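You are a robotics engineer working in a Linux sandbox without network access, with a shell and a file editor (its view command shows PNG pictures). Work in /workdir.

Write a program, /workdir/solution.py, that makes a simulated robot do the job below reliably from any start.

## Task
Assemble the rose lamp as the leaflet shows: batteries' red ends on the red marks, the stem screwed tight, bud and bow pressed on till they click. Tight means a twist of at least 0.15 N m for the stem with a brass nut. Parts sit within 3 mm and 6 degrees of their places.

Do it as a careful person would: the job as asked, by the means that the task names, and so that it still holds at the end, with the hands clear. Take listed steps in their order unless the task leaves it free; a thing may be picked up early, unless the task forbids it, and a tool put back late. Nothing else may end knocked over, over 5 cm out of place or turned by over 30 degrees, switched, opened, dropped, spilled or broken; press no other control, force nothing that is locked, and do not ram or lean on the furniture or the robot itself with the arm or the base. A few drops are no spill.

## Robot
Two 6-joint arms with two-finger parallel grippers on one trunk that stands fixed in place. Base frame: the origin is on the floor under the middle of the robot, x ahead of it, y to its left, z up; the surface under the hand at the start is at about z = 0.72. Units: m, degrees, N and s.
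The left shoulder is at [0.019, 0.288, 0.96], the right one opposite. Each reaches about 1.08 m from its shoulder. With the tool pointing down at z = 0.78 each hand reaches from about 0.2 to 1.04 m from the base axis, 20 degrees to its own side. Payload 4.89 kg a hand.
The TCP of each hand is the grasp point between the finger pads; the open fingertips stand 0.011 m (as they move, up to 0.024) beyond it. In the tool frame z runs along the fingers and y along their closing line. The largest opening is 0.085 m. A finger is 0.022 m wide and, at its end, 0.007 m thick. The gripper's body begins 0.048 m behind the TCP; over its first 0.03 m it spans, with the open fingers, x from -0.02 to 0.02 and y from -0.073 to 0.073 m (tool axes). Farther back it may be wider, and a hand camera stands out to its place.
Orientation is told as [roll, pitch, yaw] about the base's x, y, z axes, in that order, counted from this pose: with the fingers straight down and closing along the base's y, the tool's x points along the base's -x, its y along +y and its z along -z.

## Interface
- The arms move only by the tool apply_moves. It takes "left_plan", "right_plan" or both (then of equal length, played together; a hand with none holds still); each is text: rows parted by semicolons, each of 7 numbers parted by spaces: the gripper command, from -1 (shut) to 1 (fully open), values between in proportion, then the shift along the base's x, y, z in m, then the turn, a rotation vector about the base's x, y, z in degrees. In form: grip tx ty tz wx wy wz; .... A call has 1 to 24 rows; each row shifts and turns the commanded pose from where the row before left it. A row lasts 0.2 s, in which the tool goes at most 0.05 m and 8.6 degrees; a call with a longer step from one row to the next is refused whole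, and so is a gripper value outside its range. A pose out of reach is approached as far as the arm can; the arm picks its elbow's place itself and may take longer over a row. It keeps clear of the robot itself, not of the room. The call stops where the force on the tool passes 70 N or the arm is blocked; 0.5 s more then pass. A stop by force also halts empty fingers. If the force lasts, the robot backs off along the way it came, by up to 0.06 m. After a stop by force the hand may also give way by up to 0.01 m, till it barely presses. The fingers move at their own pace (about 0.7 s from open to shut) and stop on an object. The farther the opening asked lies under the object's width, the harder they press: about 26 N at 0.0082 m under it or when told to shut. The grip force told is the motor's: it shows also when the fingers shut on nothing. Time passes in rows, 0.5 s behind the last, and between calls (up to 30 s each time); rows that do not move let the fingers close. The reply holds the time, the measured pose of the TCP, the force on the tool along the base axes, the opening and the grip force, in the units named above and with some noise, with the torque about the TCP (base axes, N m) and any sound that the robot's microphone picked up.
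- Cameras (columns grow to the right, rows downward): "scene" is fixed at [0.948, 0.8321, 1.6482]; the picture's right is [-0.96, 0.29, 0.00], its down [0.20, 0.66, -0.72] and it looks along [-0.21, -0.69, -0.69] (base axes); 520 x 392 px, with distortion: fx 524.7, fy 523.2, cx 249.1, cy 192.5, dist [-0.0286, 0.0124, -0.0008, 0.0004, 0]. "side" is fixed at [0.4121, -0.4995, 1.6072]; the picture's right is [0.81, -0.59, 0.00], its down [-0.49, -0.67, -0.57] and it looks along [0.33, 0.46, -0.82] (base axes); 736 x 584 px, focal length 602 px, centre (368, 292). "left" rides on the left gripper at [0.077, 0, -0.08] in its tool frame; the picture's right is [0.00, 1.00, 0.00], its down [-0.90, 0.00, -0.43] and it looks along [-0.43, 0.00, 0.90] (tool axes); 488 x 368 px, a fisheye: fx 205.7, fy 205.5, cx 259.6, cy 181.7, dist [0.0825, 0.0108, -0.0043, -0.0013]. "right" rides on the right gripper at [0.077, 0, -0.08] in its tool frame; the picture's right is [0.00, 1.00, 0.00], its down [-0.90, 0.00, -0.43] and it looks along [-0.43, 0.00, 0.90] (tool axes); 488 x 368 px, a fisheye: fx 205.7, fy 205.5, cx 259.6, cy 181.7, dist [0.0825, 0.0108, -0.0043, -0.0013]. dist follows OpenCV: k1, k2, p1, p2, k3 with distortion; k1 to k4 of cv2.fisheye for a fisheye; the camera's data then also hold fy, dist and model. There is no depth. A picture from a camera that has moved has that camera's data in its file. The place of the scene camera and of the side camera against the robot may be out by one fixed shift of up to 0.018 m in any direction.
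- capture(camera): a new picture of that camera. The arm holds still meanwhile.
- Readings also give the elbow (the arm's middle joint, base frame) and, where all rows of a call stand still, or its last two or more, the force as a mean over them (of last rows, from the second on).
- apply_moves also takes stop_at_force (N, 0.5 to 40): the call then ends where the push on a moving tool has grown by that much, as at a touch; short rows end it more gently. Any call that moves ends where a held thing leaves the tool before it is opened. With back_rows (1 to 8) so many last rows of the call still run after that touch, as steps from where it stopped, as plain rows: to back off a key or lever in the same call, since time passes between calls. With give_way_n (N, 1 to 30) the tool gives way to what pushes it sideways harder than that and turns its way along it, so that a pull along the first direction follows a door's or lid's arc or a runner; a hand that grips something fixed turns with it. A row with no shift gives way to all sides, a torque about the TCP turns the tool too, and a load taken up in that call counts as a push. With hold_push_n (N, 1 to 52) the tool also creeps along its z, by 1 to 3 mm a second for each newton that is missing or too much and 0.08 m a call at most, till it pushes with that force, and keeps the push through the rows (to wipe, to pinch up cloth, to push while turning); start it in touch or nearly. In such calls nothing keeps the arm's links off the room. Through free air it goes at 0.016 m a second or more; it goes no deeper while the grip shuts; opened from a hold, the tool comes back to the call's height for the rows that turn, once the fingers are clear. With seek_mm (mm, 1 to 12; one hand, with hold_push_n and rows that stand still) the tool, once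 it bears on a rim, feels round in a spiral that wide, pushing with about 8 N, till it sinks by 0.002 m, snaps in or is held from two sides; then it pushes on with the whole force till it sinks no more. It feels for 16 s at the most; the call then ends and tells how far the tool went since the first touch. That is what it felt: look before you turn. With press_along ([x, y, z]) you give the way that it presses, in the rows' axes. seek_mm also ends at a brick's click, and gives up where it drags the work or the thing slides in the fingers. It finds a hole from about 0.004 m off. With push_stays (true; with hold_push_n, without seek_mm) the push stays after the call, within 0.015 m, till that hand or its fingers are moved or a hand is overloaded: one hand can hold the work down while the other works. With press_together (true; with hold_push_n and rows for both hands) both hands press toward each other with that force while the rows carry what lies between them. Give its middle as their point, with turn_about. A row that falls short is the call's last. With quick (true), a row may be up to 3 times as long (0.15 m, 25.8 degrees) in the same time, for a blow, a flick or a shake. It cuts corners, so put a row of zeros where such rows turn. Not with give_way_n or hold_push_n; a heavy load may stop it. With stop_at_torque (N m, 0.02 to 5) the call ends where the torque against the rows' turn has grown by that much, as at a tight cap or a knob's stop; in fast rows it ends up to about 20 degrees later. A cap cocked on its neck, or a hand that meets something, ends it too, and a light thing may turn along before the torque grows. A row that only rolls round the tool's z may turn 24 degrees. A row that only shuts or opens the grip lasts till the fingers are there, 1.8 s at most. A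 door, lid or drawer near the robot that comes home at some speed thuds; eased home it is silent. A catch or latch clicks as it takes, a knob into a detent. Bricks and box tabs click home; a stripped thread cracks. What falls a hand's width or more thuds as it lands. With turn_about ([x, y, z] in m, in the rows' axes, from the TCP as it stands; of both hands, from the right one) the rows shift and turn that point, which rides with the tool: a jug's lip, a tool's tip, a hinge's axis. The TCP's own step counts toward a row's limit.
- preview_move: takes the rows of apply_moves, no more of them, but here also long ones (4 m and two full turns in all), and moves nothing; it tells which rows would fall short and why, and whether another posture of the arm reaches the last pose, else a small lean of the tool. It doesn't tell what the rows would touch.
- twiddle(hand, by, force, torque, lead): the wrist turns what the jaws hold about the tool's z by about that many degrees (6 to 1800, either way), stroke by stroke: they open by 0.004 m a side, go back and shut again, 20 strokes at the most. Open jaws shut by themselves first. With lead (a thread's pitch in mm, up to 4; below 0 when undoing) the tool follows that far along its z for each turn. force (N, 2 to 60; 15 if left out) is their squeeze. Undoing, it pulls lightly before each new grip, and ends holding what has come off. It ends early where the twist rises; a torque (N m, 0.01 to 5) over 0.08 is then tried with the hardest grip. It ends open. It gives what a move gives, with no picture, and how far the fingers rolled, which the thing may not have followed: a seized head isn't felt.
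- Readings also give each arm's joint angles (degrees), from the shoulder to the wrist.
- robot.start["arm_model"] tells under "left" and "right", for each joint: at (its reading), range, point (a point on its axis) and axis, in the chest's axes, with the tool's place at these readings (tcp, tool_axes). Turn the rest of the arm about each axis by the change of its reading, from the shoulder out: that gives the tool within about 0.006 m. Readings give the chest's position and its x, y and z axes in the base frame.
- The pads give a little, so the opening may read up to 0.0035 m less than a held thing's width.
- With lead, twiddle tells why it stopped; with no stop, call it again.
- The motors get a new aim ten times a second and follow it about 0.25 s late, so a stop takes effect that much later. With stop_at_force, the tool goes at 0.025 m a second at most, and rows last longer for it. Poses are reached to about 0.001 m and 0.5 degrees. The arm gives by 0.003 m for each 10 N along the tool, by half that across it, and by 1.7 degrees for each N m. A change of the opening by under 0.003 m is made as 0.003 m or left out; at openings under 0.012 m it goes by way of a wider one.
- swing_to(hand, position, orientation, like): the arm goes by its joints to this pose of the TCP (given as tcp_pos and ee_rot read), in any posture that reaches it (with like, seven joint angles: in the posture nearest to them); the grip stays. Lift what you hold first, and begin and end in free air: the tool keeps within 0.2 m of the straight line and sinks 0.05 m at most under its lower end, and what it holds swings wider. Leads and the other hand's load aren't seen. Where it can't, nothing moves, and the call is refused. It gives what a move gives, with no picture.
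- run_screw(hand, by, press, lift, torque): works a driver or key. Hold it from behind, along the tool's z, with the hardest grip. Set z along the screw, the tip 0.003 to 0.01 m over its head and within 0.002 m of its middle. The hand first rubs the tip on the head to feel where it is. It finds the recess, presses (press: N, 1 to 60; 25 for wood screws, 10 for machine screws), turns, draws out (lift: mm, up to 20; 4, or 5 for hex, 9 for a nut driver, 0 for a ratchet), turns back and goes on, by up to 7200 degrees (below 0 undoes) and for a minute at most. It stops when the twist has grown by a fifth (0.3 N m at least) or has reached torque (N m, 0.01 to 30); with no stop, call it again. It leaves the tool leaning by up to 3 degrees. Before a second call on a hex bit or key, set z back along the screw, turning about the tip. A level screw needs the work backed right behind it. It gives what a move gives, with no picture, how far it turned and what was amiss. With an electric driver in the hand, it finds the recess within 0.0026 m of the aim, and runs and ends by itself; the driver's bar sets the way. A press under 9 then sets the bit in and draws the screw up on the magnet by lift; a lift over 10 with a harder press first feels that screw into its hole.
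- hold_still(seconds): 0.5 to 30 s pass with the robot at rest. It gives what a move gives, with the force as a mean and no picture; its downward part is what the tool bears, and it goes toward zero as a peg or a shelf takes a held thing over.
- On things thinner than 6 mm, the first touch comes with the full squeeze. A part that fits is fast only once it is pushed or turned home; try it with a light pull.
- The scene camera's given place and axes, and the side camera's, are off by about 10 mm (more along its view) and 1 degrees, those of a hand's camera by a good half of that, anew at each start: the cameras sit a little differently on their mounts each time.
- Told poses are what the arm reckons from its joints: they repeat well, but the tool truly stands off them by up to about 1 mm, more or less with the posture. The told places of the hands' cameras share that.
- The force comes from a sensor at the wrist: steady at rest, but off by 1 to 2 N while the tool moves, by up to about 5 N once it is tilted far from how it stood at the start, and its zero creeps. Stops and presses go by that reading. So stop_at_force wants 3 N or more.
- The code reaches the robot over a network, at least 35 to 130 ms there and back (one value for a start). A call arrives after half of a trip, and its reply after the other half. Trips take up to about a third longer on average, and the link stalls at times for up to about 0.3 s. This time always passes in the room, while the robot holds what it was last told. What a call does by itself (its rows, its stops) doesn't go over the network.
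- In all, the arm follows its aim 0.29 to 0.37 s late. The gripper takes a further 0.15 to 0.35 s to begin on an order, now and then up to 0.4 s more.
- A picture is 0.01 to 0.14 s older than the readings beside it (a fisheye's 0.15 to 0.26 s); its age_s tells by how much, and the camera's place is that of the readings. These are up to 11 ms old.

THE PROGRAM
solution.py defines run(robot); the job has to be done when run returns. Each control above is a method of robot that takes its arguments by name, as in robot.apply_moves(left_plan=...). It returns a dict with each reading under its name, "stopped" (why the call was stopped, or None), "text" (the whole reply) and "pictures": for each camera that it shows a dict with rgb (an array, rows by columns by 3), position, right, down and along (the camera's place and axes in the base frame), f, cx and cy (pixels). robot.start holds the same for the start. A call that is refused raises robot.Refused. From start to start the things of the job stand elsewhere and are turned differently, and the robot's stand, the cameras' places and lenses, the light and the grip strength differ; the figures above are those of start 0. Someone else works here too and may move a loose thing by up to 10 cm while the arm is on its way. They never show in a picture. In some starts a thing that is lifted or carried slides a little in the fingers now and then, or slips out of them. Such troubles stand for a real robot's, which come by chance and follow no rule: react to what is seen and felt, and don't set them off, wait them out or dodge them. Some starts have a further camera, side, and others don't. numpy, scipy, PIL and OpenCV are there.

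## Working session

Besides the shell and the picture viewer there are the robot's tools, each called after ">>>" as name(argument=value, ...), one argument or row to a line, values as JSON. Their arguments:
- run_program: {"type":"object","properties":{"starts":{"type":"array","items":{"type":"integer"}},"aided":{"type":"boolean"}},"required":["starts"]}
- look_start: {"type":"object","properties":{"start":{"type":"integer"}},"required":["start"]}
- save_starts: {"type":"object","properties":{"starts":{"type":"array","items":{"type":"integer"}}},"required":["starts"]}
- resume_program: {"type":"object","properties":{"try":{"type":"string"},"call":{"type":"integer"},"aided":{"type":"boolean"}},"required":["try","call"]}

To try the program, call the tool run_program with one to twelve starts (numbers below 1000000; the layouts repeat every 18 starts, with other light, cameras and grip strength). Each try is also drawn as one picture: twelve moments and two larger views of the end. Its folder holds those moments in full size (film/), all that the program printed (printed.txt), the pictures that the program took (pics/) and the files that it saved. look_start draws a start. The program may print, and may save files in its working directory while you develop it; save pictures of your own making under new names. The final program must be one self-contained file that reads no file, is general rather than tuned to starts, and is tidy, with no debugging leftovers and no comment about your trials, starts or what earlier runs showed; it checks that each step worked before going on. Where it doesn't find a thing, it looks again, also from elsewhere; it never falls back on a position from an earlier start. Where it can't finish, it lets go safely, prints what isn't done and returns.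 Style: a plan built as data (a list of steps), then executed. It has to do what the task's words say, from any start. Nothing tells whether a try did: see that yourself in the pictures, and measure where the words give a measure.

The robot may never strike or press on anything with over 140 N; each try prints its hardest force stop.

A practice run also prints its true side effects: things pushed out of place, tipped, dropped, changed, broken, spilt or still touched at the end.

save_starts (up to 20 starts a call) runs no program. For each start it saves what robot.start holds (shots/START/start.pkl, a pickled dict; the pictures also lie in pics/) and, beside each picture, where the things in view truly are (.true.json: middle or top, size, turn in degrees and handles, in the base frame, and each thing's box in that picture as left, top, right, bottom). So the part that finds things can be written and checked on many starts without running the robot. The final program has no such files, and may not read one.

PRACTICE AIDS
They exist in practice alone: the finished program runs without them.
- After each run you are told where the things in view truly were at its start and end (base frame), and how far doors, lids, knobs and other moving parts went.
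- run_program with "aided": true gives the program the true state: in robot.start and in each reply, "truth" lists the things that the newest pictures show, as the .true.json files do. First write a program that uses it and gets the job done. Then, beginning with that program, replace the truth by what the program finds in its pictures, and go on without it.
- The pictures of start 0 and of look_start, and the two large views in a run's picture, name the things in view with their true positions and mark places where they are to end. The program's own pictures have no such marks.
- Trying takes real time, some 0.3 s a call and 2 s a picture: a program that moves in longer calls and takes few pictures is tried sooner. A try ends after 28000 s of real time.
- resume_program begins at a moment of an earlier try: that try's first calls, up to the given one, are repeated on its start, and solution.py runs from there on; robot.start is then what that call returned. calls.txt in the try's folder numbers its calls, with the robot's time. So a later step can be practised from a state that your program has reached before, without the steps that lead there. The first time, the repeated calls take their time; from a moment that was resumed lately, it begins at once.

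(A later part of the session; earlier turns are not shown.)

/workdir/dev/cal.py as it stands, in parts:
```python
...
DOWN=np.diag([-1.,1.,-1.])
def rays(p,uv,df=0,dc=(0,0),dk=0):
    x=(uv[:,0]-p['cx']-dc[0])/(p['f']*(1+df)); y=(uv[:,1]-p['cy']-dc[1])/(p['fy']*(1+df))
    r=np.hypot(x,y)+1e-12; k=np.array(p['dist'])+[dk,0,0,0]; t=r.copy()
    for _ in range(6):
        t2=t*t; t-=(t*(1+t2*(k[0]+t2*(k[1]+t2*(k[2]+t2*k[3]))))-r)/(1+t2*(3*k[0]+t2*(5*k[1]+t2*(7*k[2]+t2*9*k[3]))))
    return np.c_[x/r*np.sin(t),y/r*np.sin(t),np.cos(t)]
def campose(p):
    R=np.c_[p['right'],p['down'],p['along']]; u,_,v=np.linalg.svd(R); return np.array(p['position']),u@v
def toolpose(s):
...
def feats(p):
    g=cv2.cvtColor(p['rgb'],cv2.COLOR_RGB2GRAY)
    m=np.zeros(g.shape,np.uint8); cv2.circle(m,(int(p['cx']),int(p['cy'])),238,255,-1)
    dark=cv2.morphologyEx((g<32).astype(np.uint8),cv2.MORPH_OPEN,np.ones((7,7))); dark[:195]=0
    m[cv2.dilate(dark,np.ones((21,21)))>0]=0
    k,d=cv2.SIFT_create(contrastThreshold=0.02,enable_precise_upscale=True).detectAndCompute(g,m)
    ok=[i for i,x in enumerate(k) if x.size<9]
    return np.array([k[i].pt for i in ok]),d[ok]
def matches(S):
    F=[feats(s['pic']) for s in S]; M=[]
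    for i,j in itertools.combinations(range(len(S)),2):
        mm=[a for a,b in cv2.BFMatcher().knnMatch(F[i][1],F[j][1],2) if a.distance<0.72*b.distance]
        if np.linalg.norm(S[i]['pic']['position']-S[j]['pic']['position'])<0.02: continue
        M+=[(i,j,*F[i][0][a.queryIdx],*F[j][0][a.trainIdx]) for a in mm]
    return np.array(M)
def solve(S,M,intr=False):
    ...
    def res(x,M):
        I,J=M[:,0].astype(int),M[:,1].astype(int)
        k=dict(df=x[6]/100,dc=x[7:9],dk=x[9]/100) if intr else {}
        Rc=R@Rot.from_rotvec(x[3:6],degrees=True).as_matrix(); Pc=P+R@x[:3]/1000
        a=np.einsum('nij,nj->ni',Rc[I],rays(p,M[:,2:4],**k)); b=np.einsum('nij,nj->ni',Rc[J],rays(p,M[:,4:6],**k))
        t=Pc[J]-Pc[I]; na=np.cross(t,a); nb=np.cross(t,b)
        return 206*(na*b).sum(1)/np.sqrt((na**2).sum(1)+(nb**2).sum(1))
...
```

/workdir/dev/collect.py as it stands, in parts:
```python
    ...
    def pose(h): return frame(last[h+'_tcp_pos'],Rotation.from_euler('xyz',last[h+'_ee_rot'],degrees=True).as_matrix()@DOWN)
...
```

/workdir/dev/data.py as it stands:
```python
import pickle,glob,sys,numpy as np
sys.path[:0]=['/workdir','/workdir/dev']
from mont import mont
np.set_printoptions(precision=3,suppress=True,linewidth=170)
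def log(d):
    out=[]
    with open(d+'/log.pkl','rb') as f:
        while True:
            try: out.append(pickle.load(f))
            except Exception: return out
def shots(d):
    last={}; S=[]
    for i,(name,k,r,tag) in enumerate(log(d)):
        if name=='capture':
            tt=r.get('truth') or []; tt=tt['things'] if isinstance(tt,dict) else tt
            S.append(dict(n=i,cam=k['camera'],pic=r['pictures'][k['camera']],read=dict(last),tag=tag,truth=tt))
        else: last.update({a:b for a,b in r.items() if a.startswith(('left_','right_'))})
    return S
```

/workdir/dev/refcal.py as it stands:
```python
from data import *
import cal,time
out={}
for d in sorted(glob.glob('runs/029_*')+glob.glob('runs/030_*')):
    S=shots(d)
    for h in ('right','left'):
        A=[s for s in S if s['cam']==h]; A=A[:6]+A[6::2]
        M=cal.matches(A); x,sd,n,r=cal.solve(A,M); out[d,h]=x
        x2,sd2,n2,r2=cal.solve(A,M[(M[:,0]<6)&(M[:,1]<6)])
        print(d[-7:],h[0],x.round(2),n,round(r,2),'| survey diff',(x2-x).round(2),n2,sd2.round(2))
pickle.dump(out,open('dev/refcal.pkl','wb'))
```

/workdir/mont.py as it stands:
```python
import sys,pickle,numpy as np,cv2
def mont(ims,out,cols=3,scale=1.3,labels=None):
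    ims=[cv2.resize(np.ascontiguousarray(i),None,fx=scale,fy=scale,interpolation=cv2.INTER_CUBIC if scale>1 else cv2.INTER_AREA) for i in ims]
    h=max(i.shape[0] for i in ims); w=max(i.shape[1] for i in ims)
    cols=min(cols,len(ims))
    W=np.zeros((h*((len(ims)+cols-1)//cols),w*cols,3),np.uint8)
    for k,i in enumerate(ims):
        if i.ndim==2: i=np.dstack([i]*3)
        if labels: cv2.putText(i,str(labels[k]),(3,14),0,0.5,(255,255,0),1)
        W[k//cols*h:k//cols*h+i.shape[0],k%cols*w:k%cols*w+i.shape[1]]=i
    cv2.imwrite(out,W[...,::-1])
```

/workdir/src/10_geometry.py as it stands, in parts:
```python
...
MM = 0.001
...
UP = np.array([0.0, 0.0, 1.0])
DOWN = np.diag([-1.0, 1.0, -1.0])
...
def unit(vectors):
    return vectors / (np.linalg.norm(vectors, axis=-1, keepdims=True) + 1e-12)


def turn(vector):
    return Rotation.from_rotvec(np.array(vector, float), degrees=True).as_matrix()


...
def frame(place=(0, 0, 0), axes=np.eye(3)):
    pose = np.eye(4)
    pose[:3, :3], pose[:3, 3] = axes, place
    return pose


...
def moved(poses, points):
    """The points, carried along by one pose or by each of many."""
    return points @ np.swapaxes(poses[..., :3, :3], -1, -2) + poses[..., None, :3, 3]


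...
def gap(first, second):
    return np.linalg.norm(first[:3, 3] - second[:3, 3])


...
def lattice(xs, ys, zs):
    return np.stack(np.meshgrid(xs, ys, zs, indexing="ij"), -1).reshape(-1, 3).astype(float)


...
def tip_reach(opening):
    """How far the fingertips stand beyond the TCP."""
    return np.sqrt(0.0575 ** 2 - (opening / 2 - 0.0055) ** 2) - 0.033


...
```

View /workdir/v/a.png

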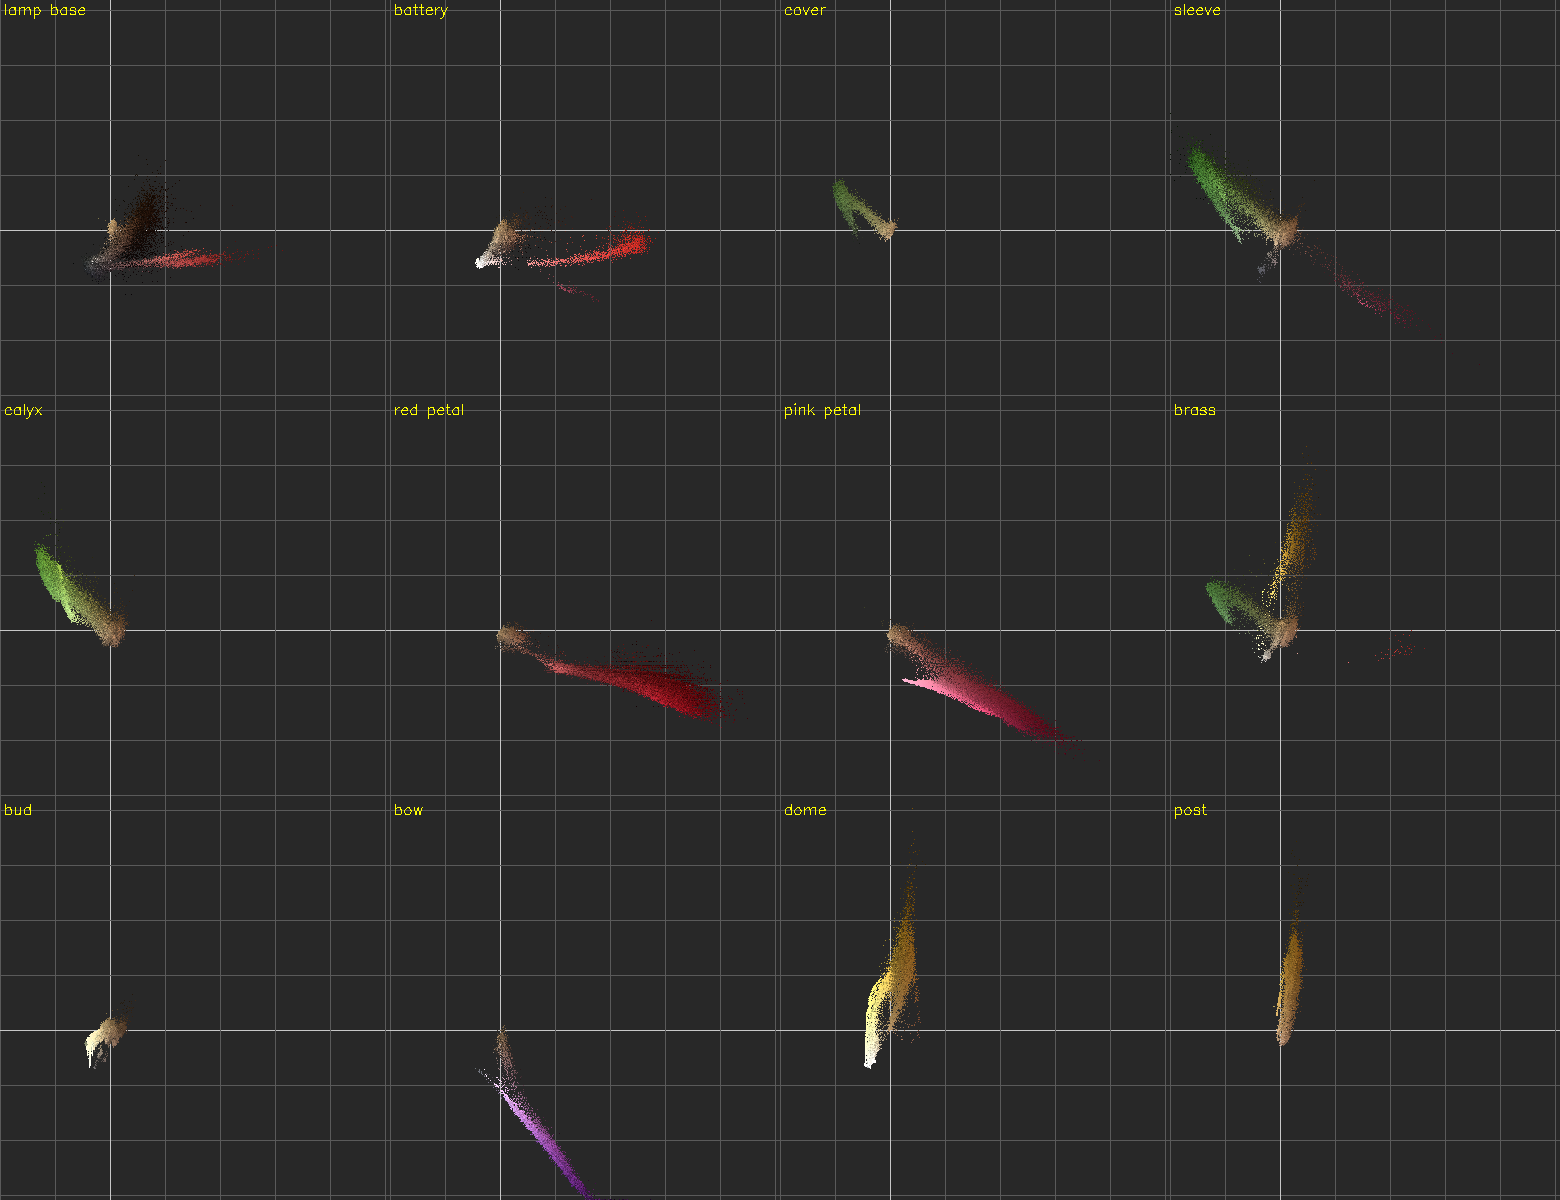

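```bash
cd /workdir && cat > src/15_hand.py <<'E'


def hand_pieces(opening):
    """The gripper as convex blocks in the tool frame, each given by its eight corners."""
    y, tip = opening / 2 / MM, tip_reach(opening) / MM
    finger = [((-11, 11), (y, y + 7.5), tip), ((-11, 11), (y, y + 7.5), tip - 7),
              ((-11, 11), (y, y + 13), tip - 9), ((-11, 11), (y, y + 13), tip - 38),
              ((-15, 15), (y, y + 33), tip - 47), ((-20, 20), (7, 72), -68),
              ((-20, 20), (0, 72), -95)]
    body = [((-14, 14), (-20, 20), -48), ((-22, 22), (-38, 38), -80),
            ((-56, 22), (-38, 38), -82), ((-56, 38), (-38, 38), -98),
            ((-40, 40), (-40, 40), -200)]
    camera = [((63, 98), (-14, 14), -82), ((35, 98), (-14, 14), -118)]
    fingers, rest = ([np.vstack([lattice(*low), lattice(*high)]) * MM
                      for cuts in limbs for low, high in zip(cuts, cuts[1:])]
                     for limbs in ([finger], [body, camera]))
    return fingers + [block * [1, -1, 1] for block in fingers] + rest
E
cat > src/20_vision.py <<'E'


# ---------------------------------------------------------------- pictures

# Each row bounds a colour from one side. It weighs red over green, green over blue and
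# brightness (logarithms, counted from the table's own colour) and adds a constant.
COLOURS = {
    "green": [(-4, 1, 0, -1.1), (-8, 0, 0, -1.6), (0, 5, 0, 1)],
    "red": [(2.5, 0, 0, -1.3), (2, 5, 0, 1.2)],
    "pink": [(2, -2.5, 0, -1.2), (4.2, 5, 0, 2.3), (-3.2, -5, 0, 0.4)],
    "purple": [(-2.5, -3, 0, -1.3), (0, -4, 0, -1.7)],
    "gold": [(-3, 3, 0, -0.7), (8, 0, 0, 1.9)],
    "cream": [(-12, 0, 2, -1), (0, 8, 0, 1.8), (8, 0, 0, 2.1), (0, -8, 0, 0.7)],
    "white": [(-4, -5, 0, -1.2), (0, 0, 3, 1.8), (0, 6, 0, 2.8), (-8, 0, 0, 0)],
    "dark": [(0.6, -0.6, -2, -0.9)],
    "wood": [(12, 0, 0, 0.8), (-8, 0, 0, 1.7), (0, 8, 0, 1.2), (0, -8, 0, 1.5), (0, 0, 3, 2.1)],
    "table": [(20, 0, 0, 1), (-25, 4, 0, 1), (0, 10, 0, 1.1), (0, -10, 0, 1.5), (0, 0, 3, 1.8)],
}


def pick(image, pixels):
    """The image's values at pixels given as rows by columns by 2."""
    return cv2.remap(image, pixels.astype(np.float32), None, cv2.INTER_LINEAR)


class View:
    """A picture from a hand's camera."""

    def __init__(self, picture, tool, opening, correction):
        self.picture, self.tool, self.opening = picture, tool, opening
        axes = Rotation.from_matrix(np.c_[picture["right"], picture["down"], picture["along"]])
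        self.pose = frame(picture["position"], axes.as_matrix()) @ correction
        self.rgb = picture["rgb"].astype(np.float32)
        self.centre = np.array([picture["cx"], picture["cy"]])
        self.focal = np.array([picture["f"], picture["fy"]])
        self.lens = np.r_[np.array(picture["dist"])[::-1], 1]
        self.likenesses = {}

    def corrected(self, correction):
        return View(self.picture, self.tool, self.opening, correction)

    def local(self, points):
        return (points - self.pose[:3, 3]) @ self.pose[:3, :3]

    def pixels(self, local):
        off_axis = np.hypot(local[..., :1], local[..., 1:2]) + 1e-12
        angle = np.minimum(np.arctan2(off_axis, local[..., 2:]), 1.5)
        spread = angle * np.polyval(self.lens, angle ** 2) / off_axis
        return self.centre + self.focal * local[..., :2] * spread

    def project(self, points):
        return self.pixels(self.local(points))

    def rays(self, pixels):
        """Directions of pixels in the camera's own frame."""
        flat = (pixels - self.centre) / self.focal
        angles = np.linspace(0, 1.5, 300)
        angle = np.interp(np.hypot(*flat.T), angles * np.polyval(self.lens, angles ** 2), angles)
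        return np.c_[unit(flat) * np.sin(angle)[:, None], np.cos(angle)]

    @cached_property
    def clear(self):
        """1 where the picture shows the room, 0 where it shows the hand or the lens's rim."""
        mask = np.zeros(self.rgb.shape[:2], np.float32)
        cv2.circle(mask, self.centre.astype(int), int(1.2 * self.focal[0]), 1, -1)
        for block in hand_pieces(self.opening)[:-4]:
            corners = self.project(moved(self.tool, block)).astype(np.int32)
            cv2.fillConvexPoly(mask, cv2.convexHull(corners), 0)
        return cv2.erode(mask, np.ones((7, 7)), borderValue=0)

    @cached_property
    def tones(self):
        logs = np.log(self.rgb + 6)
        tones = np.dstack([-np.diff(logs), logs[..., 1]])
        lit = cv2.blur(tones, (3, 3))[::3, ::3][self.rgb[::3, ::3, 0] > 64]
        wood = np.array([0.2, 0.32, 5.0])
        for radius in (0.15, 0.1, 0.05, 0.04):
            near = lit[np.hypot(*(lit - wood)[:, :2].T) < radius]
            wood = np.median(near, axis=0) if len(near) > 50 else wood
        return np.dstack([tones - wood, np.ones(logs.shape[:2])]).astype(np.float32)

    def like(self, colour):
        """How much each pixel has this colour, from 0 to 1."""
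        if colour not in self.likenesses:
            margins = self.tones @ np.float32(COLOURS[colour]).T
            self.likenesses[colour] = np.clip(0.5 + margins.min(-1), 0, 1)
        return self.likenesses[colour]

    def edges(self, inner, pixels, normals, reach):
        """How far along each normal the map `inner` steps down, and whether it does."""
        steps = np.arange(-reach - 1.5, reach + 1.51, 0.25)
        lines = pixels[:, None] + steps[:, None] * normals[:, None]
        level, rgb, steps = pick(inner, lines), pick(self.rgb, lines), steps[6:-6]
        fall = np.clip(level[:, :-12] - level[:, 12:] - 0.2, 0, 0.4)
        strength = fall * np.linalg.norm(rgb[:, 9:-3] - rgb[:, 3:-9], axis=-1)
        best = steps[np.argmax(strength / (1 + (steps / reach) ** 2), axis=1)]
        weights = strength ** 2 * (abs(steps - best[:, None]) < 1.6) + 1e-9
        found = (weights.max(1) > 10) & (abs(best) < reach - 0.4)
        return weights @ steps / weights.sum(1), found


def nudge(values):
    """The pose that three shifts (mm) and three turns stand for."""
    return frame(values[:3] * MM, turn(values[3:6]))


def crossing(view, points, tangents):
    """Pixels of points on a line, and the line's normals in the picture."""
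    pixels = view.project(points)
    return pixels, unit(view.project(points + 1e-4 * unit(tangents)) - pixels)[:, ::-1] * [1, -1]


def shared_features(views):
    """For spots that show in two pictures: the pictures' numbers and the two rays."""
    sift = cv2.SIFT_create(contrastThreshold=0.02, enable_precise_upscale=True)
    rays, looks, pairs = [], [], []
    for view in views:
        mask = cv2.erode(view.clear, np.ones((31, 31))).astype(np.uint8)
        spots, look = sift.detectAndCompute(view.picture["rgb"], mask)
        small = [spot.size < 9 for spot in spots]
        rays.append(view.rays(cv2.KeyPoint_convert(spots))[small])
        looks.append(look[small])
    for i, j in itertools.combinations(range(len(views)), 2):
        for best, second in cv2.BFMatcher().knnMatch(looks[i], looks[j], 2):
            if best.distance < 0.72 * second.distance and gap(views[i].pose, views[j].pose) > 0.03:
                pairs.append((i, j, rays[i][best.queryIdx], rays[j][best.trainIdx]))
    return [np.array(column) for column in zip(*pairs)]


def pad_edges(view, correction, reach):
    """Points on the finger pads' outline (camera frame), where they show, and the normals."""
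    y, tip = view.opening / 2 / MM, tip_reach(view.opening) / MM
    lines = np.array([[(-11, y, tip - 33), (-11, y, tip - 6)], [(-6, y, tip), (6, y, tip)],
                      [(11 - CH, y + 2, tip - CH), (11 - CH, y + 5.5, tip - CH)]]) * MM
    lines = moved(view.tool, np.vstack([lines, lines[:, ::-1] * [1, -1, 1]]))
    points = np.linspace(lines[:, 0], lines[:, 1], 8).reshape(-1, 3)
    pixels, normals = crossing(view.corrected(correction), points, np.tile(lines[:, 1] - lines[:, 0], (8, 1)))
    offsets, found = view.edges(-view.tones[..., 2], pixels, normals, reach)
    return view.local(points)[found], (pixels + offsets[:, None] * normals)[found], normals[found]

CH = 1.8

def calibrate(views):
    """How the camera truly sits on its mount, from the room's parallax and the finger pads."""
    first, second, rays, other_rays = shared_features(views)
    told = np.array([view.pose for view in views])

    def parallax_errors(values):
        poses = told @ nudge(values)
        one = np.einsum("nij,nj->ni", poses[first, :3, :3], rays)
        other = np.einsum("nij,nj->ni", poses[second, :3, :3], other_rays)
        planes = np.cross(poses[second, :3, 3] - poses[first, :3, 3], [one, other])
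        return views[0].focal[0] * (planes[0] * other).sum(1) / np.sqrt((planes ** 2).sum((0, 2)))

    def errors(values, kept, pads):
        local, pixels, normals = pads
        misses = views[0].pixels(moved(np.linalg.inv(nudge(values)), local)) - pixels
        return np.r_[0.5 * parallax_errors(values)[kept], (misses * normals).sum(1) + values[6]]

    values = np.zeros(7)
    for reach in (24, 10, 5, 3, 3):
        pads = zip(*(pad_edges(view, nudge(values), reach) for view in views))
        given = abs(parallax_errors(values)) < reach / 2, [np.vstack(column) for column in pads]
        values = least_squares(errors, values, args=given, loss="cauchy", f_scale=reach / 12).x
    global DBG; DBG = values, errors(values, *given)[given[0].sum():], given[1]
    return nudge(values)
E
cat > dev/lab.py <<'E'
from data import *
import glob as _g, time, os
for _f in sorted(_g.glob('/workdir/src/*.py')): exec(compile(open(_f).read(),_f,'exec'))
DIRS=sorted(glob.glob('runs/029_*')+glob.glob('runs/030_*'))
def tool_of(r,h): return frame(r[h+'_tcp_pos'],Rotation.from_euler('xyz',r[h+'_ee_rot'],degrees=True).as_matrix()@DOWN)
def mkview(s,corr=np.eye(4)):
    v=View(s['pic'],tool_of(s['read'],s['cam']),s['read'][s['cam']+'_opening'],corr); v.s=s; return v
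def views_of(d):
    C=pickle.load(open('dev/cal2.pkl','rb')); return [mkview(s,C[d,s['cam']]) for s in shots(d)]
E
cat > /tmp/a.py <<'E'
from lab import *
import lab
RC=pickle.load(open('dev/refcal.pkl','rb')); out={}; E=[]
for d in DIRS:
    S=shots(d)
    for h in ('right','left'):
        V=[mkview(s) for s in S if s['cam']==h][:6]; t=time.time()
        C=calibrate(V); out[d,h]=C; x,r,p=lab.DBG
        R=V[0].tool[:3,:3].T@V[0].pose[:3,:3]; e=np.r_[R@(x[:3]-RC[d,h][:3]),x[3:6]-RC[d,h][3:]]; E.append(e)
        top=abs(p[2][:,1])>0.9
        print(d[-2:],h[0],e.round(2),'bias',x[6].round(2),len(r),np.median(abs(r)).round(2),'top',np.median(r[top]).round(2),round(time.time()-t,1))
print(np.mean(E,0),np.std(E,0))
pickle.dump(out,open('dev/cal2.pkl','wb'))
E
./py /tmp/a.py
```

```text
18 r [-0.53 -0.39  2.35 -0.03  0.04 -0.03] bias -0.16 261 0.27 top -0.14 0.6
18 l [-0.03 -0.96 -2.78 -0.    0.02  0.11] bias 0.24 247 0.13 top -0.04 0.5
19 r [-0.66 -0.1   1.92  0.02 -0.01  0.02] bias 0.47 269 0.21 top -0.06 0.5
19 l [-0.38  0.25  1.12  0.02 -0.01  0.03] bias 0.34 258 0.17 top -0.05 0.6
21 r [-1.03 -0.5  -0.52  0.07  0.05 -0.03] bias 0.34 263 0.25 top -0.05 0.6
21 l [-1.34 -0.81  1.83  0.04  0.05  0.  ] bias 0.24 253 0.25 top -0.07 0.6
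27 r [-0.62 -0.29  1.6   0.01  0.02 -0.  ] bias 0.29 257 0.15 top -0.06 0.5
27 l [ 0.02 -0.54  0.42 -0.06  0.02  0.04] bias 0.23 254 0.23 top -0.11 0.5
20 r [-0.68 -0.37  0.49  0.05  0.04 -0.01] bias -0.03 278 0.27 top -0.08 0.6
20 l [-0.79 -0.51  1.6   0.02  0.04 -0.01] bias 0.12 258 0.24 top -0.04 0.6
22 r [-1.05  0.01  0.69  0.02 -0.02  0.02] bias 0.05 268 0.23 top -0.06 0.7
22 l [-1.12 -0.5   2.54  0.02  0.03 -0.01] bias 0.32 257 0.28 top -0.07 0.8
23 r [-0.64  0.06  2.07  0.05 -0.08  0.06] bias 0.05 234 0.25 top -0.11 0.5
23 l [-0.29 -0.3  -0.65 -0.01  0.01  0.04] bias 0.34 260 0.2 top -0.04 0.5
24 r [-1.28  0.13  1.93  0.12 -0.06  0.04] bias 0.25 250 0.15 top -0.03 0.5
24 l [-0.14 -0.3  -1.14 -0.02 -0.01  0.05] bias 0.03 266 0.19 top -0.03 0.6
25 r [-0.98  0.04  0.32  0.06  0.02  0.01] bias 0.35 274 0.23 top -0.02 0.6
25 l [-0.52 -0.19  2.51 -0.01  0.03 -0.05] bias 0.39 263 0.14 top -0.02 0.6
26 r [ 0.09 -0.15  0.72  0.   -0.01  0.02] bias 0.15 261 0.2 top -0.09 0.6
26 l [-0.91 -1.72 -5.36  0.05  0.02  0.1 ] bias 0.35 261 0.25 top -0.02 0.7
30 r [-0.03  0.78  2.64 -0.3  -0.24  0.39] bias -0.03 280 0.26 top -0.06 0.7
30 l [-0.35  0.09 -0.46  0.04 -0.01  0.  ] bias -0.1 254 0.25 top -0.06 0.6
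34 r [-1.18  0.13  1.75  0.07 -0.    0.04] bias 0.52 265 0.22 top -0.01 0.5
34 l [ 0.23 -0.6  -6.83  0.05 -0.    0.14] bias 0.39 267 0.18 top -0.04 0.5
[-0.593 -0.28   0.365  0.011 -0.003  0.04 ] [0.453 0.475 2.357 0.075 0.058 0.085]
```

```bash
cd /workdir && cat > /tmp/a.py <<'E'
from lab import *
C=pickle.load(open('dev/cal2.pkl','rb')); A={}
for d in DIRS:
    S=shots(d)
    for h in ('right','left'):
        V=[mkview(s) for s in S if s['cam']==h][:6]
        for i,v in enumerate(V):
            w=v.corrected(C[d,h]); y, tip = v.opening / 2 / MM, tip_reach(v.opening) / MM
            lines = np.array([[(-11, y, tip - 33), (-11, y, tip - 6)], [(-6, y, tip), (6, y, tip)],[(11 - CH, y + 2, tip - CH), (11 - CH, y + 5.5, tip - CH)]]) * MM
            lines = moved(v.tool, np.vstack([lines, lines[:, ::-1] * [1, -1, 1]]))
            points = np.linspace(lines[:, 0], lines[:, 1], 8).reshape(-1, 3)
            px,n=crossing(w, points, np.tile(lines[:, 1] - lines[:, 0], (8, 1)))
            o,f=v.edges(-v.tones[...,2],px,n,3); o[~f]=np.nan
            A.setdefault((h,i),[]).append(o.reshape(8,6))
for k in sorted(A):
    a=np.array(A[k]); m=np.nanmedian(a,1); print(k,np.nanmedian(m,0).round(2),np.nanstd(m,0).round(2),'along',np.nanmedian(a,0)[::2,0].round(2),np.nanmedian(a,0)[::-2,3].round(2))
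E
./py /tmp/a.py 2>&1 | grep -v -i warn
```

```text
  a=np.array(A[k]); m=np.nanmedian(a,1); print(k,np.nanmedian(m,0).round(2),np.nanstd(m,0).round(2),'along',np.nanmedian(a,0)[::2,0].round(2),np.nanmedian(a,0)[::-2,3].round(2))
('left', 0) [0.43 0.25 0.4  0.44 0.25 0.23] [0.24 0.29 0.29 0.33 0.31 0.44] along [0.42 0.51 0.42 0.35] [0.58 0.45 0.36 0.38]
('left', 1) [ 0.37  0.16 -1.55  0.36  0.21 -0.13] [0.41 0.3  0.71 0.19 0.14 0.48] along [0.57 0.18 0.19 0.43] [0.46 0.45 0.37 0.36]
('left', 2) [0.29 0.12 0.35 0.54 0.3  0.48] [0.28 0.35 0.44 0.24 0.25 0.52] along [0.3  0.39 0.31 0.3 ] [0.69 0.63 0.43 0.56]
('left', 3) [ 0.01  0.06  0.22  0.11 -0.09  0.05] [0.36 0.42 0.56 0.27 0.26 0.24] along [-0.07  0.11  0.06 -0.01] [-0.11  0.22  0.03  0.07]
('left', 4) [0.31 0.27 0.58 0.28 0.22 0.46] [0.25 0.23 0.64 0.43 0.47 0.71] along [0.27 0.34 0.4  0.3 ] [0.51 0.26 0.22 0.14]
('left', 5) [0.47 0.28 0.13 0.25 0.12 0.35] [0.28 0.39 0.76 0.23 0.3  0.34] along [0.47 0.45 0.4  0.4 ] [0.29 0.3  0.3  0.22]
('right', 0) [0.37 0.27 0.35 0.33 0.2  0.4 ] [0.34 0.39 0.42 0.31 0.34 0.28] along [0.36 0.45 0.34 0.41] [0.35 0.37 0.34 0.24]
('right', 1) [ 0.41  0.04 -0.06  0.34  0.2   0.23] [0.37 0.44 0.48 0.41 0.38 0.36] along [0.44 0.41 0.38 0.46] [0.51 0.47 0.25 0.32]
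('right', 2) [0.16 0.13 0.13 0.26 0.32 0.47] [0.3  0.33 0.39 0.4  0.59 0.78] along [0.31 0.15 0.05 0.23] [0.12 0.43 0.21 0.23]
('right', 3) [-0.11 -0.23  0.26 -0.04 -0.72  0.14] [0.25 0.31 0.72 0.49 0.66 0.3 ] along [-0.09 -0.02 -0.11 -0.08] [-0.09  0.17  0.12 -0.15]
('right', 4) [ 0.22 -0.06 -0.02  0.26  0.13  0.32] [0.29 0.32 0.66 0.26 0.38 0.46] along [0.18 0.24 0.24 0.14] [0.3  0.35 0.27 0.23]
('right', 5) [ 0.36  0.28 -0.14  0.19  0.03  0.42] [0.4  0.53 0.94 0.21 0.26 0.29] along [0.42 0.35 0.41 0.36] [0.24 0.28 0.19 0.17]
```

```bash
cd /workdir && cat > /tmp/a.py <<'E'
from lab import *
import cal
S=shots('runs/031_start30'); S0=shots('runs/030_start30')
def rel(a,b):
    A,B=mkview(a),mkview(b); fa,fb=cal.feats(a['pic']),cal.feats(b['pic'])
    mm=[m for m,n in cv2.BFMatcher().knnMatch(fa[1],fb[1],2) if m.distance<0.6*n.distance]
    ra=A.rays(np.array([fa[0][m.queryIdx] for m in mm]))@A.pose[:3,:3].T; rb=B.rays(np.array([fb[0][m.trainIdx] for m in mm]))@B.pose[:3,:3].T
    X=A.pose[:3,3]-ra*A.pose[2,3]/ra[:,2:]; k=(X[:,0]<0.6); ra=unit(X-B.pose[:3,3]); k&=np.linalg.norm(ra-rb,axis=1)<0.02
    print(a['read']['right_ee_rot'],b['read']['right_ee_rot'],k.sum(),Rotation.align_vectors(ra[k],rb[k])[0].as_rotvec(degrees=True))
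rel(S[0],S[6]); rel(S[3],S[12]); rel(S[0],S0[0]); rel(S[3],S0[4])
# intrinsics
RC=pickle.load(open('dev/refcal.pkl','rb'))
for d in ('runs/030_start30','runs/029_start18'):
    A=[s for s in shots(d) if s['cam']=='right']; A=A[:6]+A[6::2]; M=cal.matches(A); print(cal.solve(A,M,True)[0],cal.solve(A,M[M[:,0]>0]))
for s in S0[:6]: print(s['read']['right_joint angles'])
print(log('runs/031_start30')[0][2]['arm_model']['right'])
E
./py /tmp/a.py 2>&1 | grep -v -i warn
```

```text
[-0.2, 9.8, -0.2] [-0.3, 10.0, -0.3] 339 [ 0.017 -0.016  0.002]
[0.2, 0.0, -29.9] [0.0, 0.2, -30.0] 361 [ 0.008 -0.011 -0.003]
[-0.2, 9.8, -0.2] [0.0, 9.9, -0.3] 433 [-0.184 -0.394  0.01 ]
[0.2, 0.0, -29.9] [-0.2, 0.1, -30.1] 372 [ 0.016 -0.038 -0.02 ]
[  4.853   2.501 -11.406   0.038  -0.708   0.128   0.018  -1.096  -0.33   -0.113] (array([ 5.001,  1.29 , -8.954, -0.043, -0.403,  0.066]), array([0.072, 0.187, 0.39 , 0.006, 0.008, 0.01 ]), 4863, np.float64(0.2971971626823739))
[ 0.597  4.04  -0.836  0.244 -0.258  0.178  0.107 -1.132 -0.344 -0.113] (array([ 0.986,  4.721, -2.079,  0.182, -0.014,  0.175]), array([0.104, 0.399, 0.759, 0.021, 0.014, 0.013]), 2994, np.float64(0.3338124987541784))
[-12.9, 17.2, 0.0, 95.4, 103.0, 92.1, -12.4]
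[-8.2, 62.4, 0.0, 18.6, 67.2, 84.7, 21.0]
[8.0, 38.7, 0.0, 63.3, 95.6, 98.0, -51.2]
[16.0, 57.4, 0.0, 29.6, 82.2, 89.4, 5.6]
[16.7, 28.0, 0.0, 81.8, 109.6, 90.1, 46.8]
[35.2, 43.6, 0.0, 56.1, 99.9, 89.8, 15.3]
{'at': [-8.88, 19.72, 0.0, 90.76, 110.51, 90.02, -8.88], 'range': [[-170.0, 170.0], [-95.0, 112.0], [0.0, 0.0], [2.0, 164.0], [-66.0, 273.0], [-170.0, 170.0], [-175.0, 175.0]], 'point': [[0.06, -0.42, 0.0], [0.0813, -0.2837, 0.0], [0.0813, -0.2837, 0.0], [0.2028, -0.4352, 0.4001], [0.5656, -0.4919, 0.2629], [0.5852, -0.3665, 0.2629], [0.6841, -0.382, 0.1629]], 'axis': [[0.0, 0.0, 1.0], [0.1544, 0.988, 0.0], [0.0, 0.0, 0.0], [0.1544, 0.988, 0.0], [-0.1544, -0.988, 0.0], [-0.988, 0.1544, -0.0005], [0.0004, -0.0005, -1.0]], 'slides': [False, False, False, False, False, False, False], 'tcp': [0.6841, -0.382, 0.0209], 'tool_axes': [[-1.0, 0.0001, -0.0004], [0.0001, 1.0, -0.0005], [0.0004, -0.0005, -1.0]]}
```

```bash
cd /workdir && head -5 runs/031_start30/calls.txt; cat > /tmp/a.py <<'E'
from lab import *
import cal
for d in ('runs/030_start30','runs/031_start30'):
    L=log(d); print(L[3][2]['text'].replace('\n',' | ')[350:]); print(L[4][2]['text'], L[4][2]['pictures']['right']['along'])
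for d in DIRS:
    A=[s for s in shots(d) if s['cam']=='right']; A=A[:6]+A[6::2]; M=cal.matches(A); x,sd,n,r=cal.solve(A,M,True); print(x[6:],sd[6:],r)
a=shots('runs/030_start30')[0]['pic']['rgb']; b=shots('runs/031_start30')[0]['pic']['rgb']
mont([a,b,np.clip(128+2*(a.astype(int)-b),0,255).astype(np.uint8)],'v/a.png',3,1.05)
E
./py /tmp/a.py 2>&1 | grep -v -i warn
```

```text
1 3.6 s apply_moves
2 7.9 s apply_moves
3 10.9 s apply_moves
4 10.9 s capture
5 12.0 s hold_still
 right_tcp_pos: [0.6197, -0.4196, 0.9597] | right_ee_rot: [0.0, 9.9, -0.3] | right_ft_force: [0.3, 0.2, -0.5] | right_mean force: [0.61, 0.67, 0.09] | right_moment: [-0.04, 0.07, 0.01] | right_opening: 0.0852 | right_finger_force: 0.1 | right_joint angles: [-12.9, 17.2, 0.0, 95.4, 103.0, 92.1, -12.4] | right_elbow: [0.184, -0.441, 1.366] | right joints allow a turn about the tool's z of: [180.0, -160.0] | chest position: [0.0, -0.0001, 0.96] | chest axes: [[1.0, 0.0, -0.0001], [0.0, 1.0, 0.0], [0.0001, 0.0, 1.0]]
taken [ 0.268 -0.002 -0.963]
 | right_tcp_pos: [0.6196, -0.4194, 0.9605] | right_ee_rot: [-0.2, 9.8, -0.2] | right_ft_force: [0.8, 0.5, -0.2] | right_mean force: [0.78, 0.66, 0.16] | right_moment: [-0.07, 0.12, 0.01] | right_opening: 0.0852 | right_finger_force: 0.1 | right_joint angles: [-12.8, 17.2, 0.0, 95.4, 103.0, 92.3, -12.4] | right_elbow: [0.184, -0.441, 1.366] | right joints allow a turn about the tool's z of: [180.0, -160.0] | chest position: [-0.0001, -0.0001, 0.96] | chest axes: [[1.0, 0.0, 0.0], [0.0, 1.0, 0.0], [0.0, 0.0, 1.0]]
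taken [ 0.27  -0.006 -0.963]
[ 0.107 -1.132 -0.344 -0.113] [0.07  0.185 0.197 0.06 ] 0.3175284966878284
[-0.028 -0.47  -0.079 -0.109] [0.063 0.156 0.171 0.044] 0.2570628825476802
[ 0.398 -0.929  0.168 -0.166] [0.046 0.114 0.138 0.03 ] 0.219167363669574
[ 0.113 -0.943 -0.348 -0.092] [0.043 0.115 0.118 0.035] 0.25768549225781623
[ 0.032 -1.204 -0.58  -0.111] [0.033 0.077 0.1   0.026] 0.22401532083209463
[-0.242 -0.623 -0.47   0.032] [0.033 0.095 0.11  0.022] 0.23229105649215803
[ 0.146 -0.605 -0.452 -0.049] [0.048 0.14  0.151 0.035] 0.2733653795329605
[-0.051 -0.706 -0.051 -0.037] [0.065 0.144 0.157 0.048] 0.2930083407038458
[ 0.257 -0.95  -0.277 -0.154] [0.035 0.064 0.08  0.022] 0.23020708580231944
[ 0.106 -0.714  0.009 -0.091] [0.029 0.069 0.088 0.018] 0.20722317011024266
[ 0.018 -1.096 -0.33  -0.113] [0.069 0.139 0.158 0.051] 0.386380556297747
[-0.052 -0.389  0.033 -0.066] [0.084 0.183 0.184 0.068] 0.27289918929540136
```

View /workdir/v/a.png

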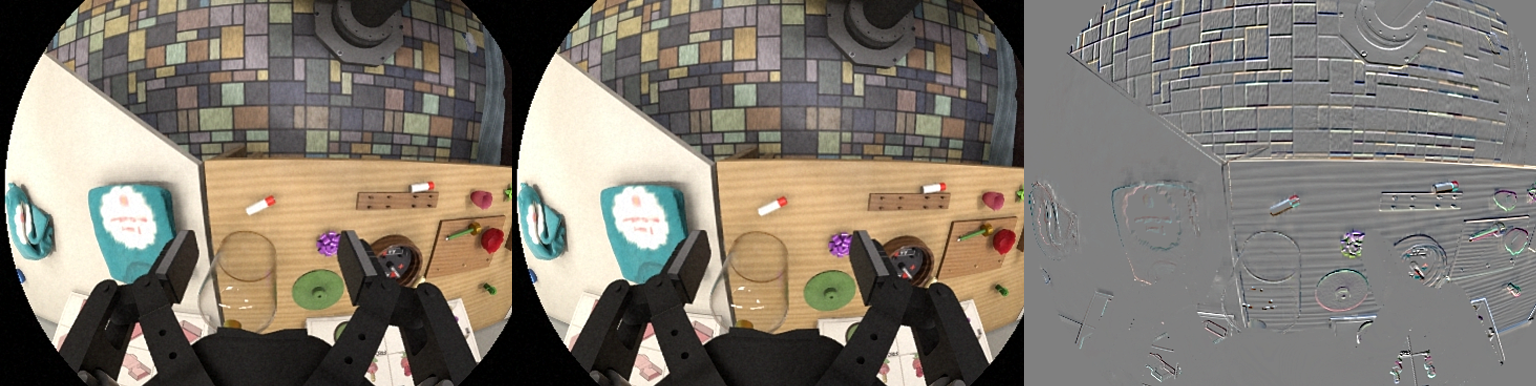

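```bash
cd /workdir && sed -i 's/self.centre = np.array(\[picture\["cx"\], picture\["cy"\]\])/self.centre = np.array([picture["cx"], picture["cy"]]) - 0.5/; s/view.edges(-view.tones\[..., 2\], pixels/view.edges(view.like("dark"), pixels/' src/20_vision.py
sed -i 's/def rays(p,uv,df=0,dc=(0,0),dk=0)/def rays(p,uv,df=0,dc=(-.5,-.5),dk=0)/' dev/cal.py; ./py dev/refcal.py > /dev/null
cat > dev/t_cal.py <<'E'
from lab import *
import lab
RC=pickle.load(open('dev/refcal.pkl','rb')); out={}; E=[]
for d in DIRS:
    S=shots(d)
    for h in ('right','left'):
        V=[mkview(s) for s in S if s['cam']==h]; V=V[d.endswith('30'):6]+V[6::7]; t=time.time()
        C=calibrate(V); out[d,h]=C; x,r,p=lab.DBG
        R=V[0].tool[:3,:3].T@V[0].pose[:3,:3]; e=np.r_[R@(x[:3]-RC[d,h][:3]),x[3:6]-RC[d,h][3:]]; E.append(e)
        top=abs(p[2][:,1])>0.9
        print(d[-2:],h[0],e.round(2),'bias',x[6].round(2),len(r),np.median(abs(r)).round(2),'top',np.median(r[top]).round(2),round(time.time()-t,1))
print(np.mean(E,0),np.std(E,0))
pickle.dump(out,open('dev/cal2.pkl','wb'))
E
./py dev/t_cal.py
```

```text
18 r [-0.46 -0.21  1.84 -0.04  0.02 -0.01] bias -0.16 405 0.24 top -0.07 0.9
18 l [-0.02 -0.67 -3.55  0.02  0.01  0.13] bias 0.15 236 0.13 top -0.04 0.5
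19 r [-0.9   0.04  1.8   0.04 -0.02  0.04] bias 0.4 390 0.2 top -0.04 0.7
19 l [-0.32  0.34  0.89  0.01 -0.01  0.03] bias 0.35 296 0.15 top -0.04 0.6
21 r [-1.24 -0.34 -0.41  0.07  0.03  0.01] bias 0.45 343 0.23 top -0.04 0.9
21 l [-1.47 -0.67  1.21  0.05  0.03  0.04] bias 0.1 278 0.22 top -0.04 0.7
27 r [-0.5  -0.14  0.87  0.02  0.03 -0.01] bias 0.13 415 0.21 top -0.06 0.8
27 l [-0.07 -0.37  0.57 -0.05  0.01  0.04] bias 0.14 243 0.26 top -0.18 0.5
20 r [-0.57 -0.31 -0.16  0.03  0.05  0.01] bias -0.04 431 0.3 top -0.07 0.9
20 l [-1.09 -0.27  0.84  0.04  0.02  0.01] bias 0.18 294 0.25 top -0.07 0.7
22 r [-1.15  0.02  0.23  0.03 -0.   -0.  ] bias 0.13 442 0.2 top -0.04 1.0
22 l [-1.06 -0.06  1.52  0.03 -0.    0.03] bias 0.32 299 0.28 top -0.04 0.8
23 r [-0.68  0.14  1.27  0.07 -0.04 -0.01] bias -0.02 418 0.29 top -0.08 0.8
23 l [-0.54 -0.22 -0.43  0.03  0.01  0.04] bias 0.36 308 0.22 top -0.03 0.5
24 r [-0.92  0.21  0.87  0.06 -0.03  0.03] bias -0.04 424 0.19 top -0.06 0.9
24 l [-0.19 -0.1  -2.04 -0.01 -0.02  0.08] bias -0.02 305 0.27 top 0.0 0.7
25 r [-0.99 -0.03 -0.01  0.06  0.02 -0.01] bias 0.31 484 0.23 top -0.05 1.0
25 l [-0.82 -0.    2.28  0.01  0.02 -0.05] bias 0.47 304 0.14 top -0.02 0.7
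26 r [-0.19  0.12 -0.1   0.02 -0.03  0.02] bias 0.11 437 0.23 top -0.14 1.1
26 l [-0.78 -1.63 -5.36  0.05  0.02  0.08] bias 0.35 293 0.19 top -0.02 0.8
30 r [-1.06 -0.15  2.89  0.13  0.05 -0.06] bias 0.28 379 0.21 top -0.08 0.8
30 l [-0.07  0.18 -2.34  0.01  0.01 -0.04] bias -0.28 255 0.24 top -0.06 0.5
34 r [-1.3   0.33  1.2   0.07 -0.01  0.09] bias 0.34 394 0.25 top -0.04 0.7
34 l [ 0.06 -0.39 -5.64  0.03 -0.    0.12] bias 0.37 292 0.2 top -0.09 0.7
[-0.68  -0.175 -0.073  0.033  0.006  0.025] [0.442 0.402 2.174 0.036 0.023 0.047]
```

```bash
cd /workdir && cat > /tmp/a.py <<'E'
from lab import *
ims=[];lb=[]
for n,ds in (('battery',(3,9)),('sleeve',(4,9)),('calyx',(4,9)),('brass',(9,5,3)),('bud',(4,9)),('dome',(4,9))):
  k=0
  for i in list(ds)+[2,8,6]:
    for v in views_of(DIRS[i]):
        if n in v.s['tag'] and k<6:
            T=[t for t in v.s['truth'] if n in t['name']]
            if not T: continue
            t=min(T,key=lambda t:np.linalg.norm(t['centre']-v.pose[:3,3])); c=np.array(t['centre'])
            r=max(t['size'])*0.6
            if n=='dome': c[2]=0.89; r=0.025
            z=unit(c-v.pose[:3,3]); x=unit(np.cross(z,UP)+0.05*v.pose[:3,0]); y=np.cross(z,x); a=np.linspace(-r,r,260)
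            ims.append(cv2.remap(v.picture['rgb'],v.project(c+a[None,:,None]*x+a[:,None,None]*y).astype(np.float32),None,cv2.INTER_CUBIC)); k+=1; lb.append('%d'%np.degrees(np.arccos(-z[2])))
mont(ims,'v/a.png',6,1,lb)
E
./py /tmp/a.py 2>&1 | grep -v -i warn
```

```text
(no output)
```

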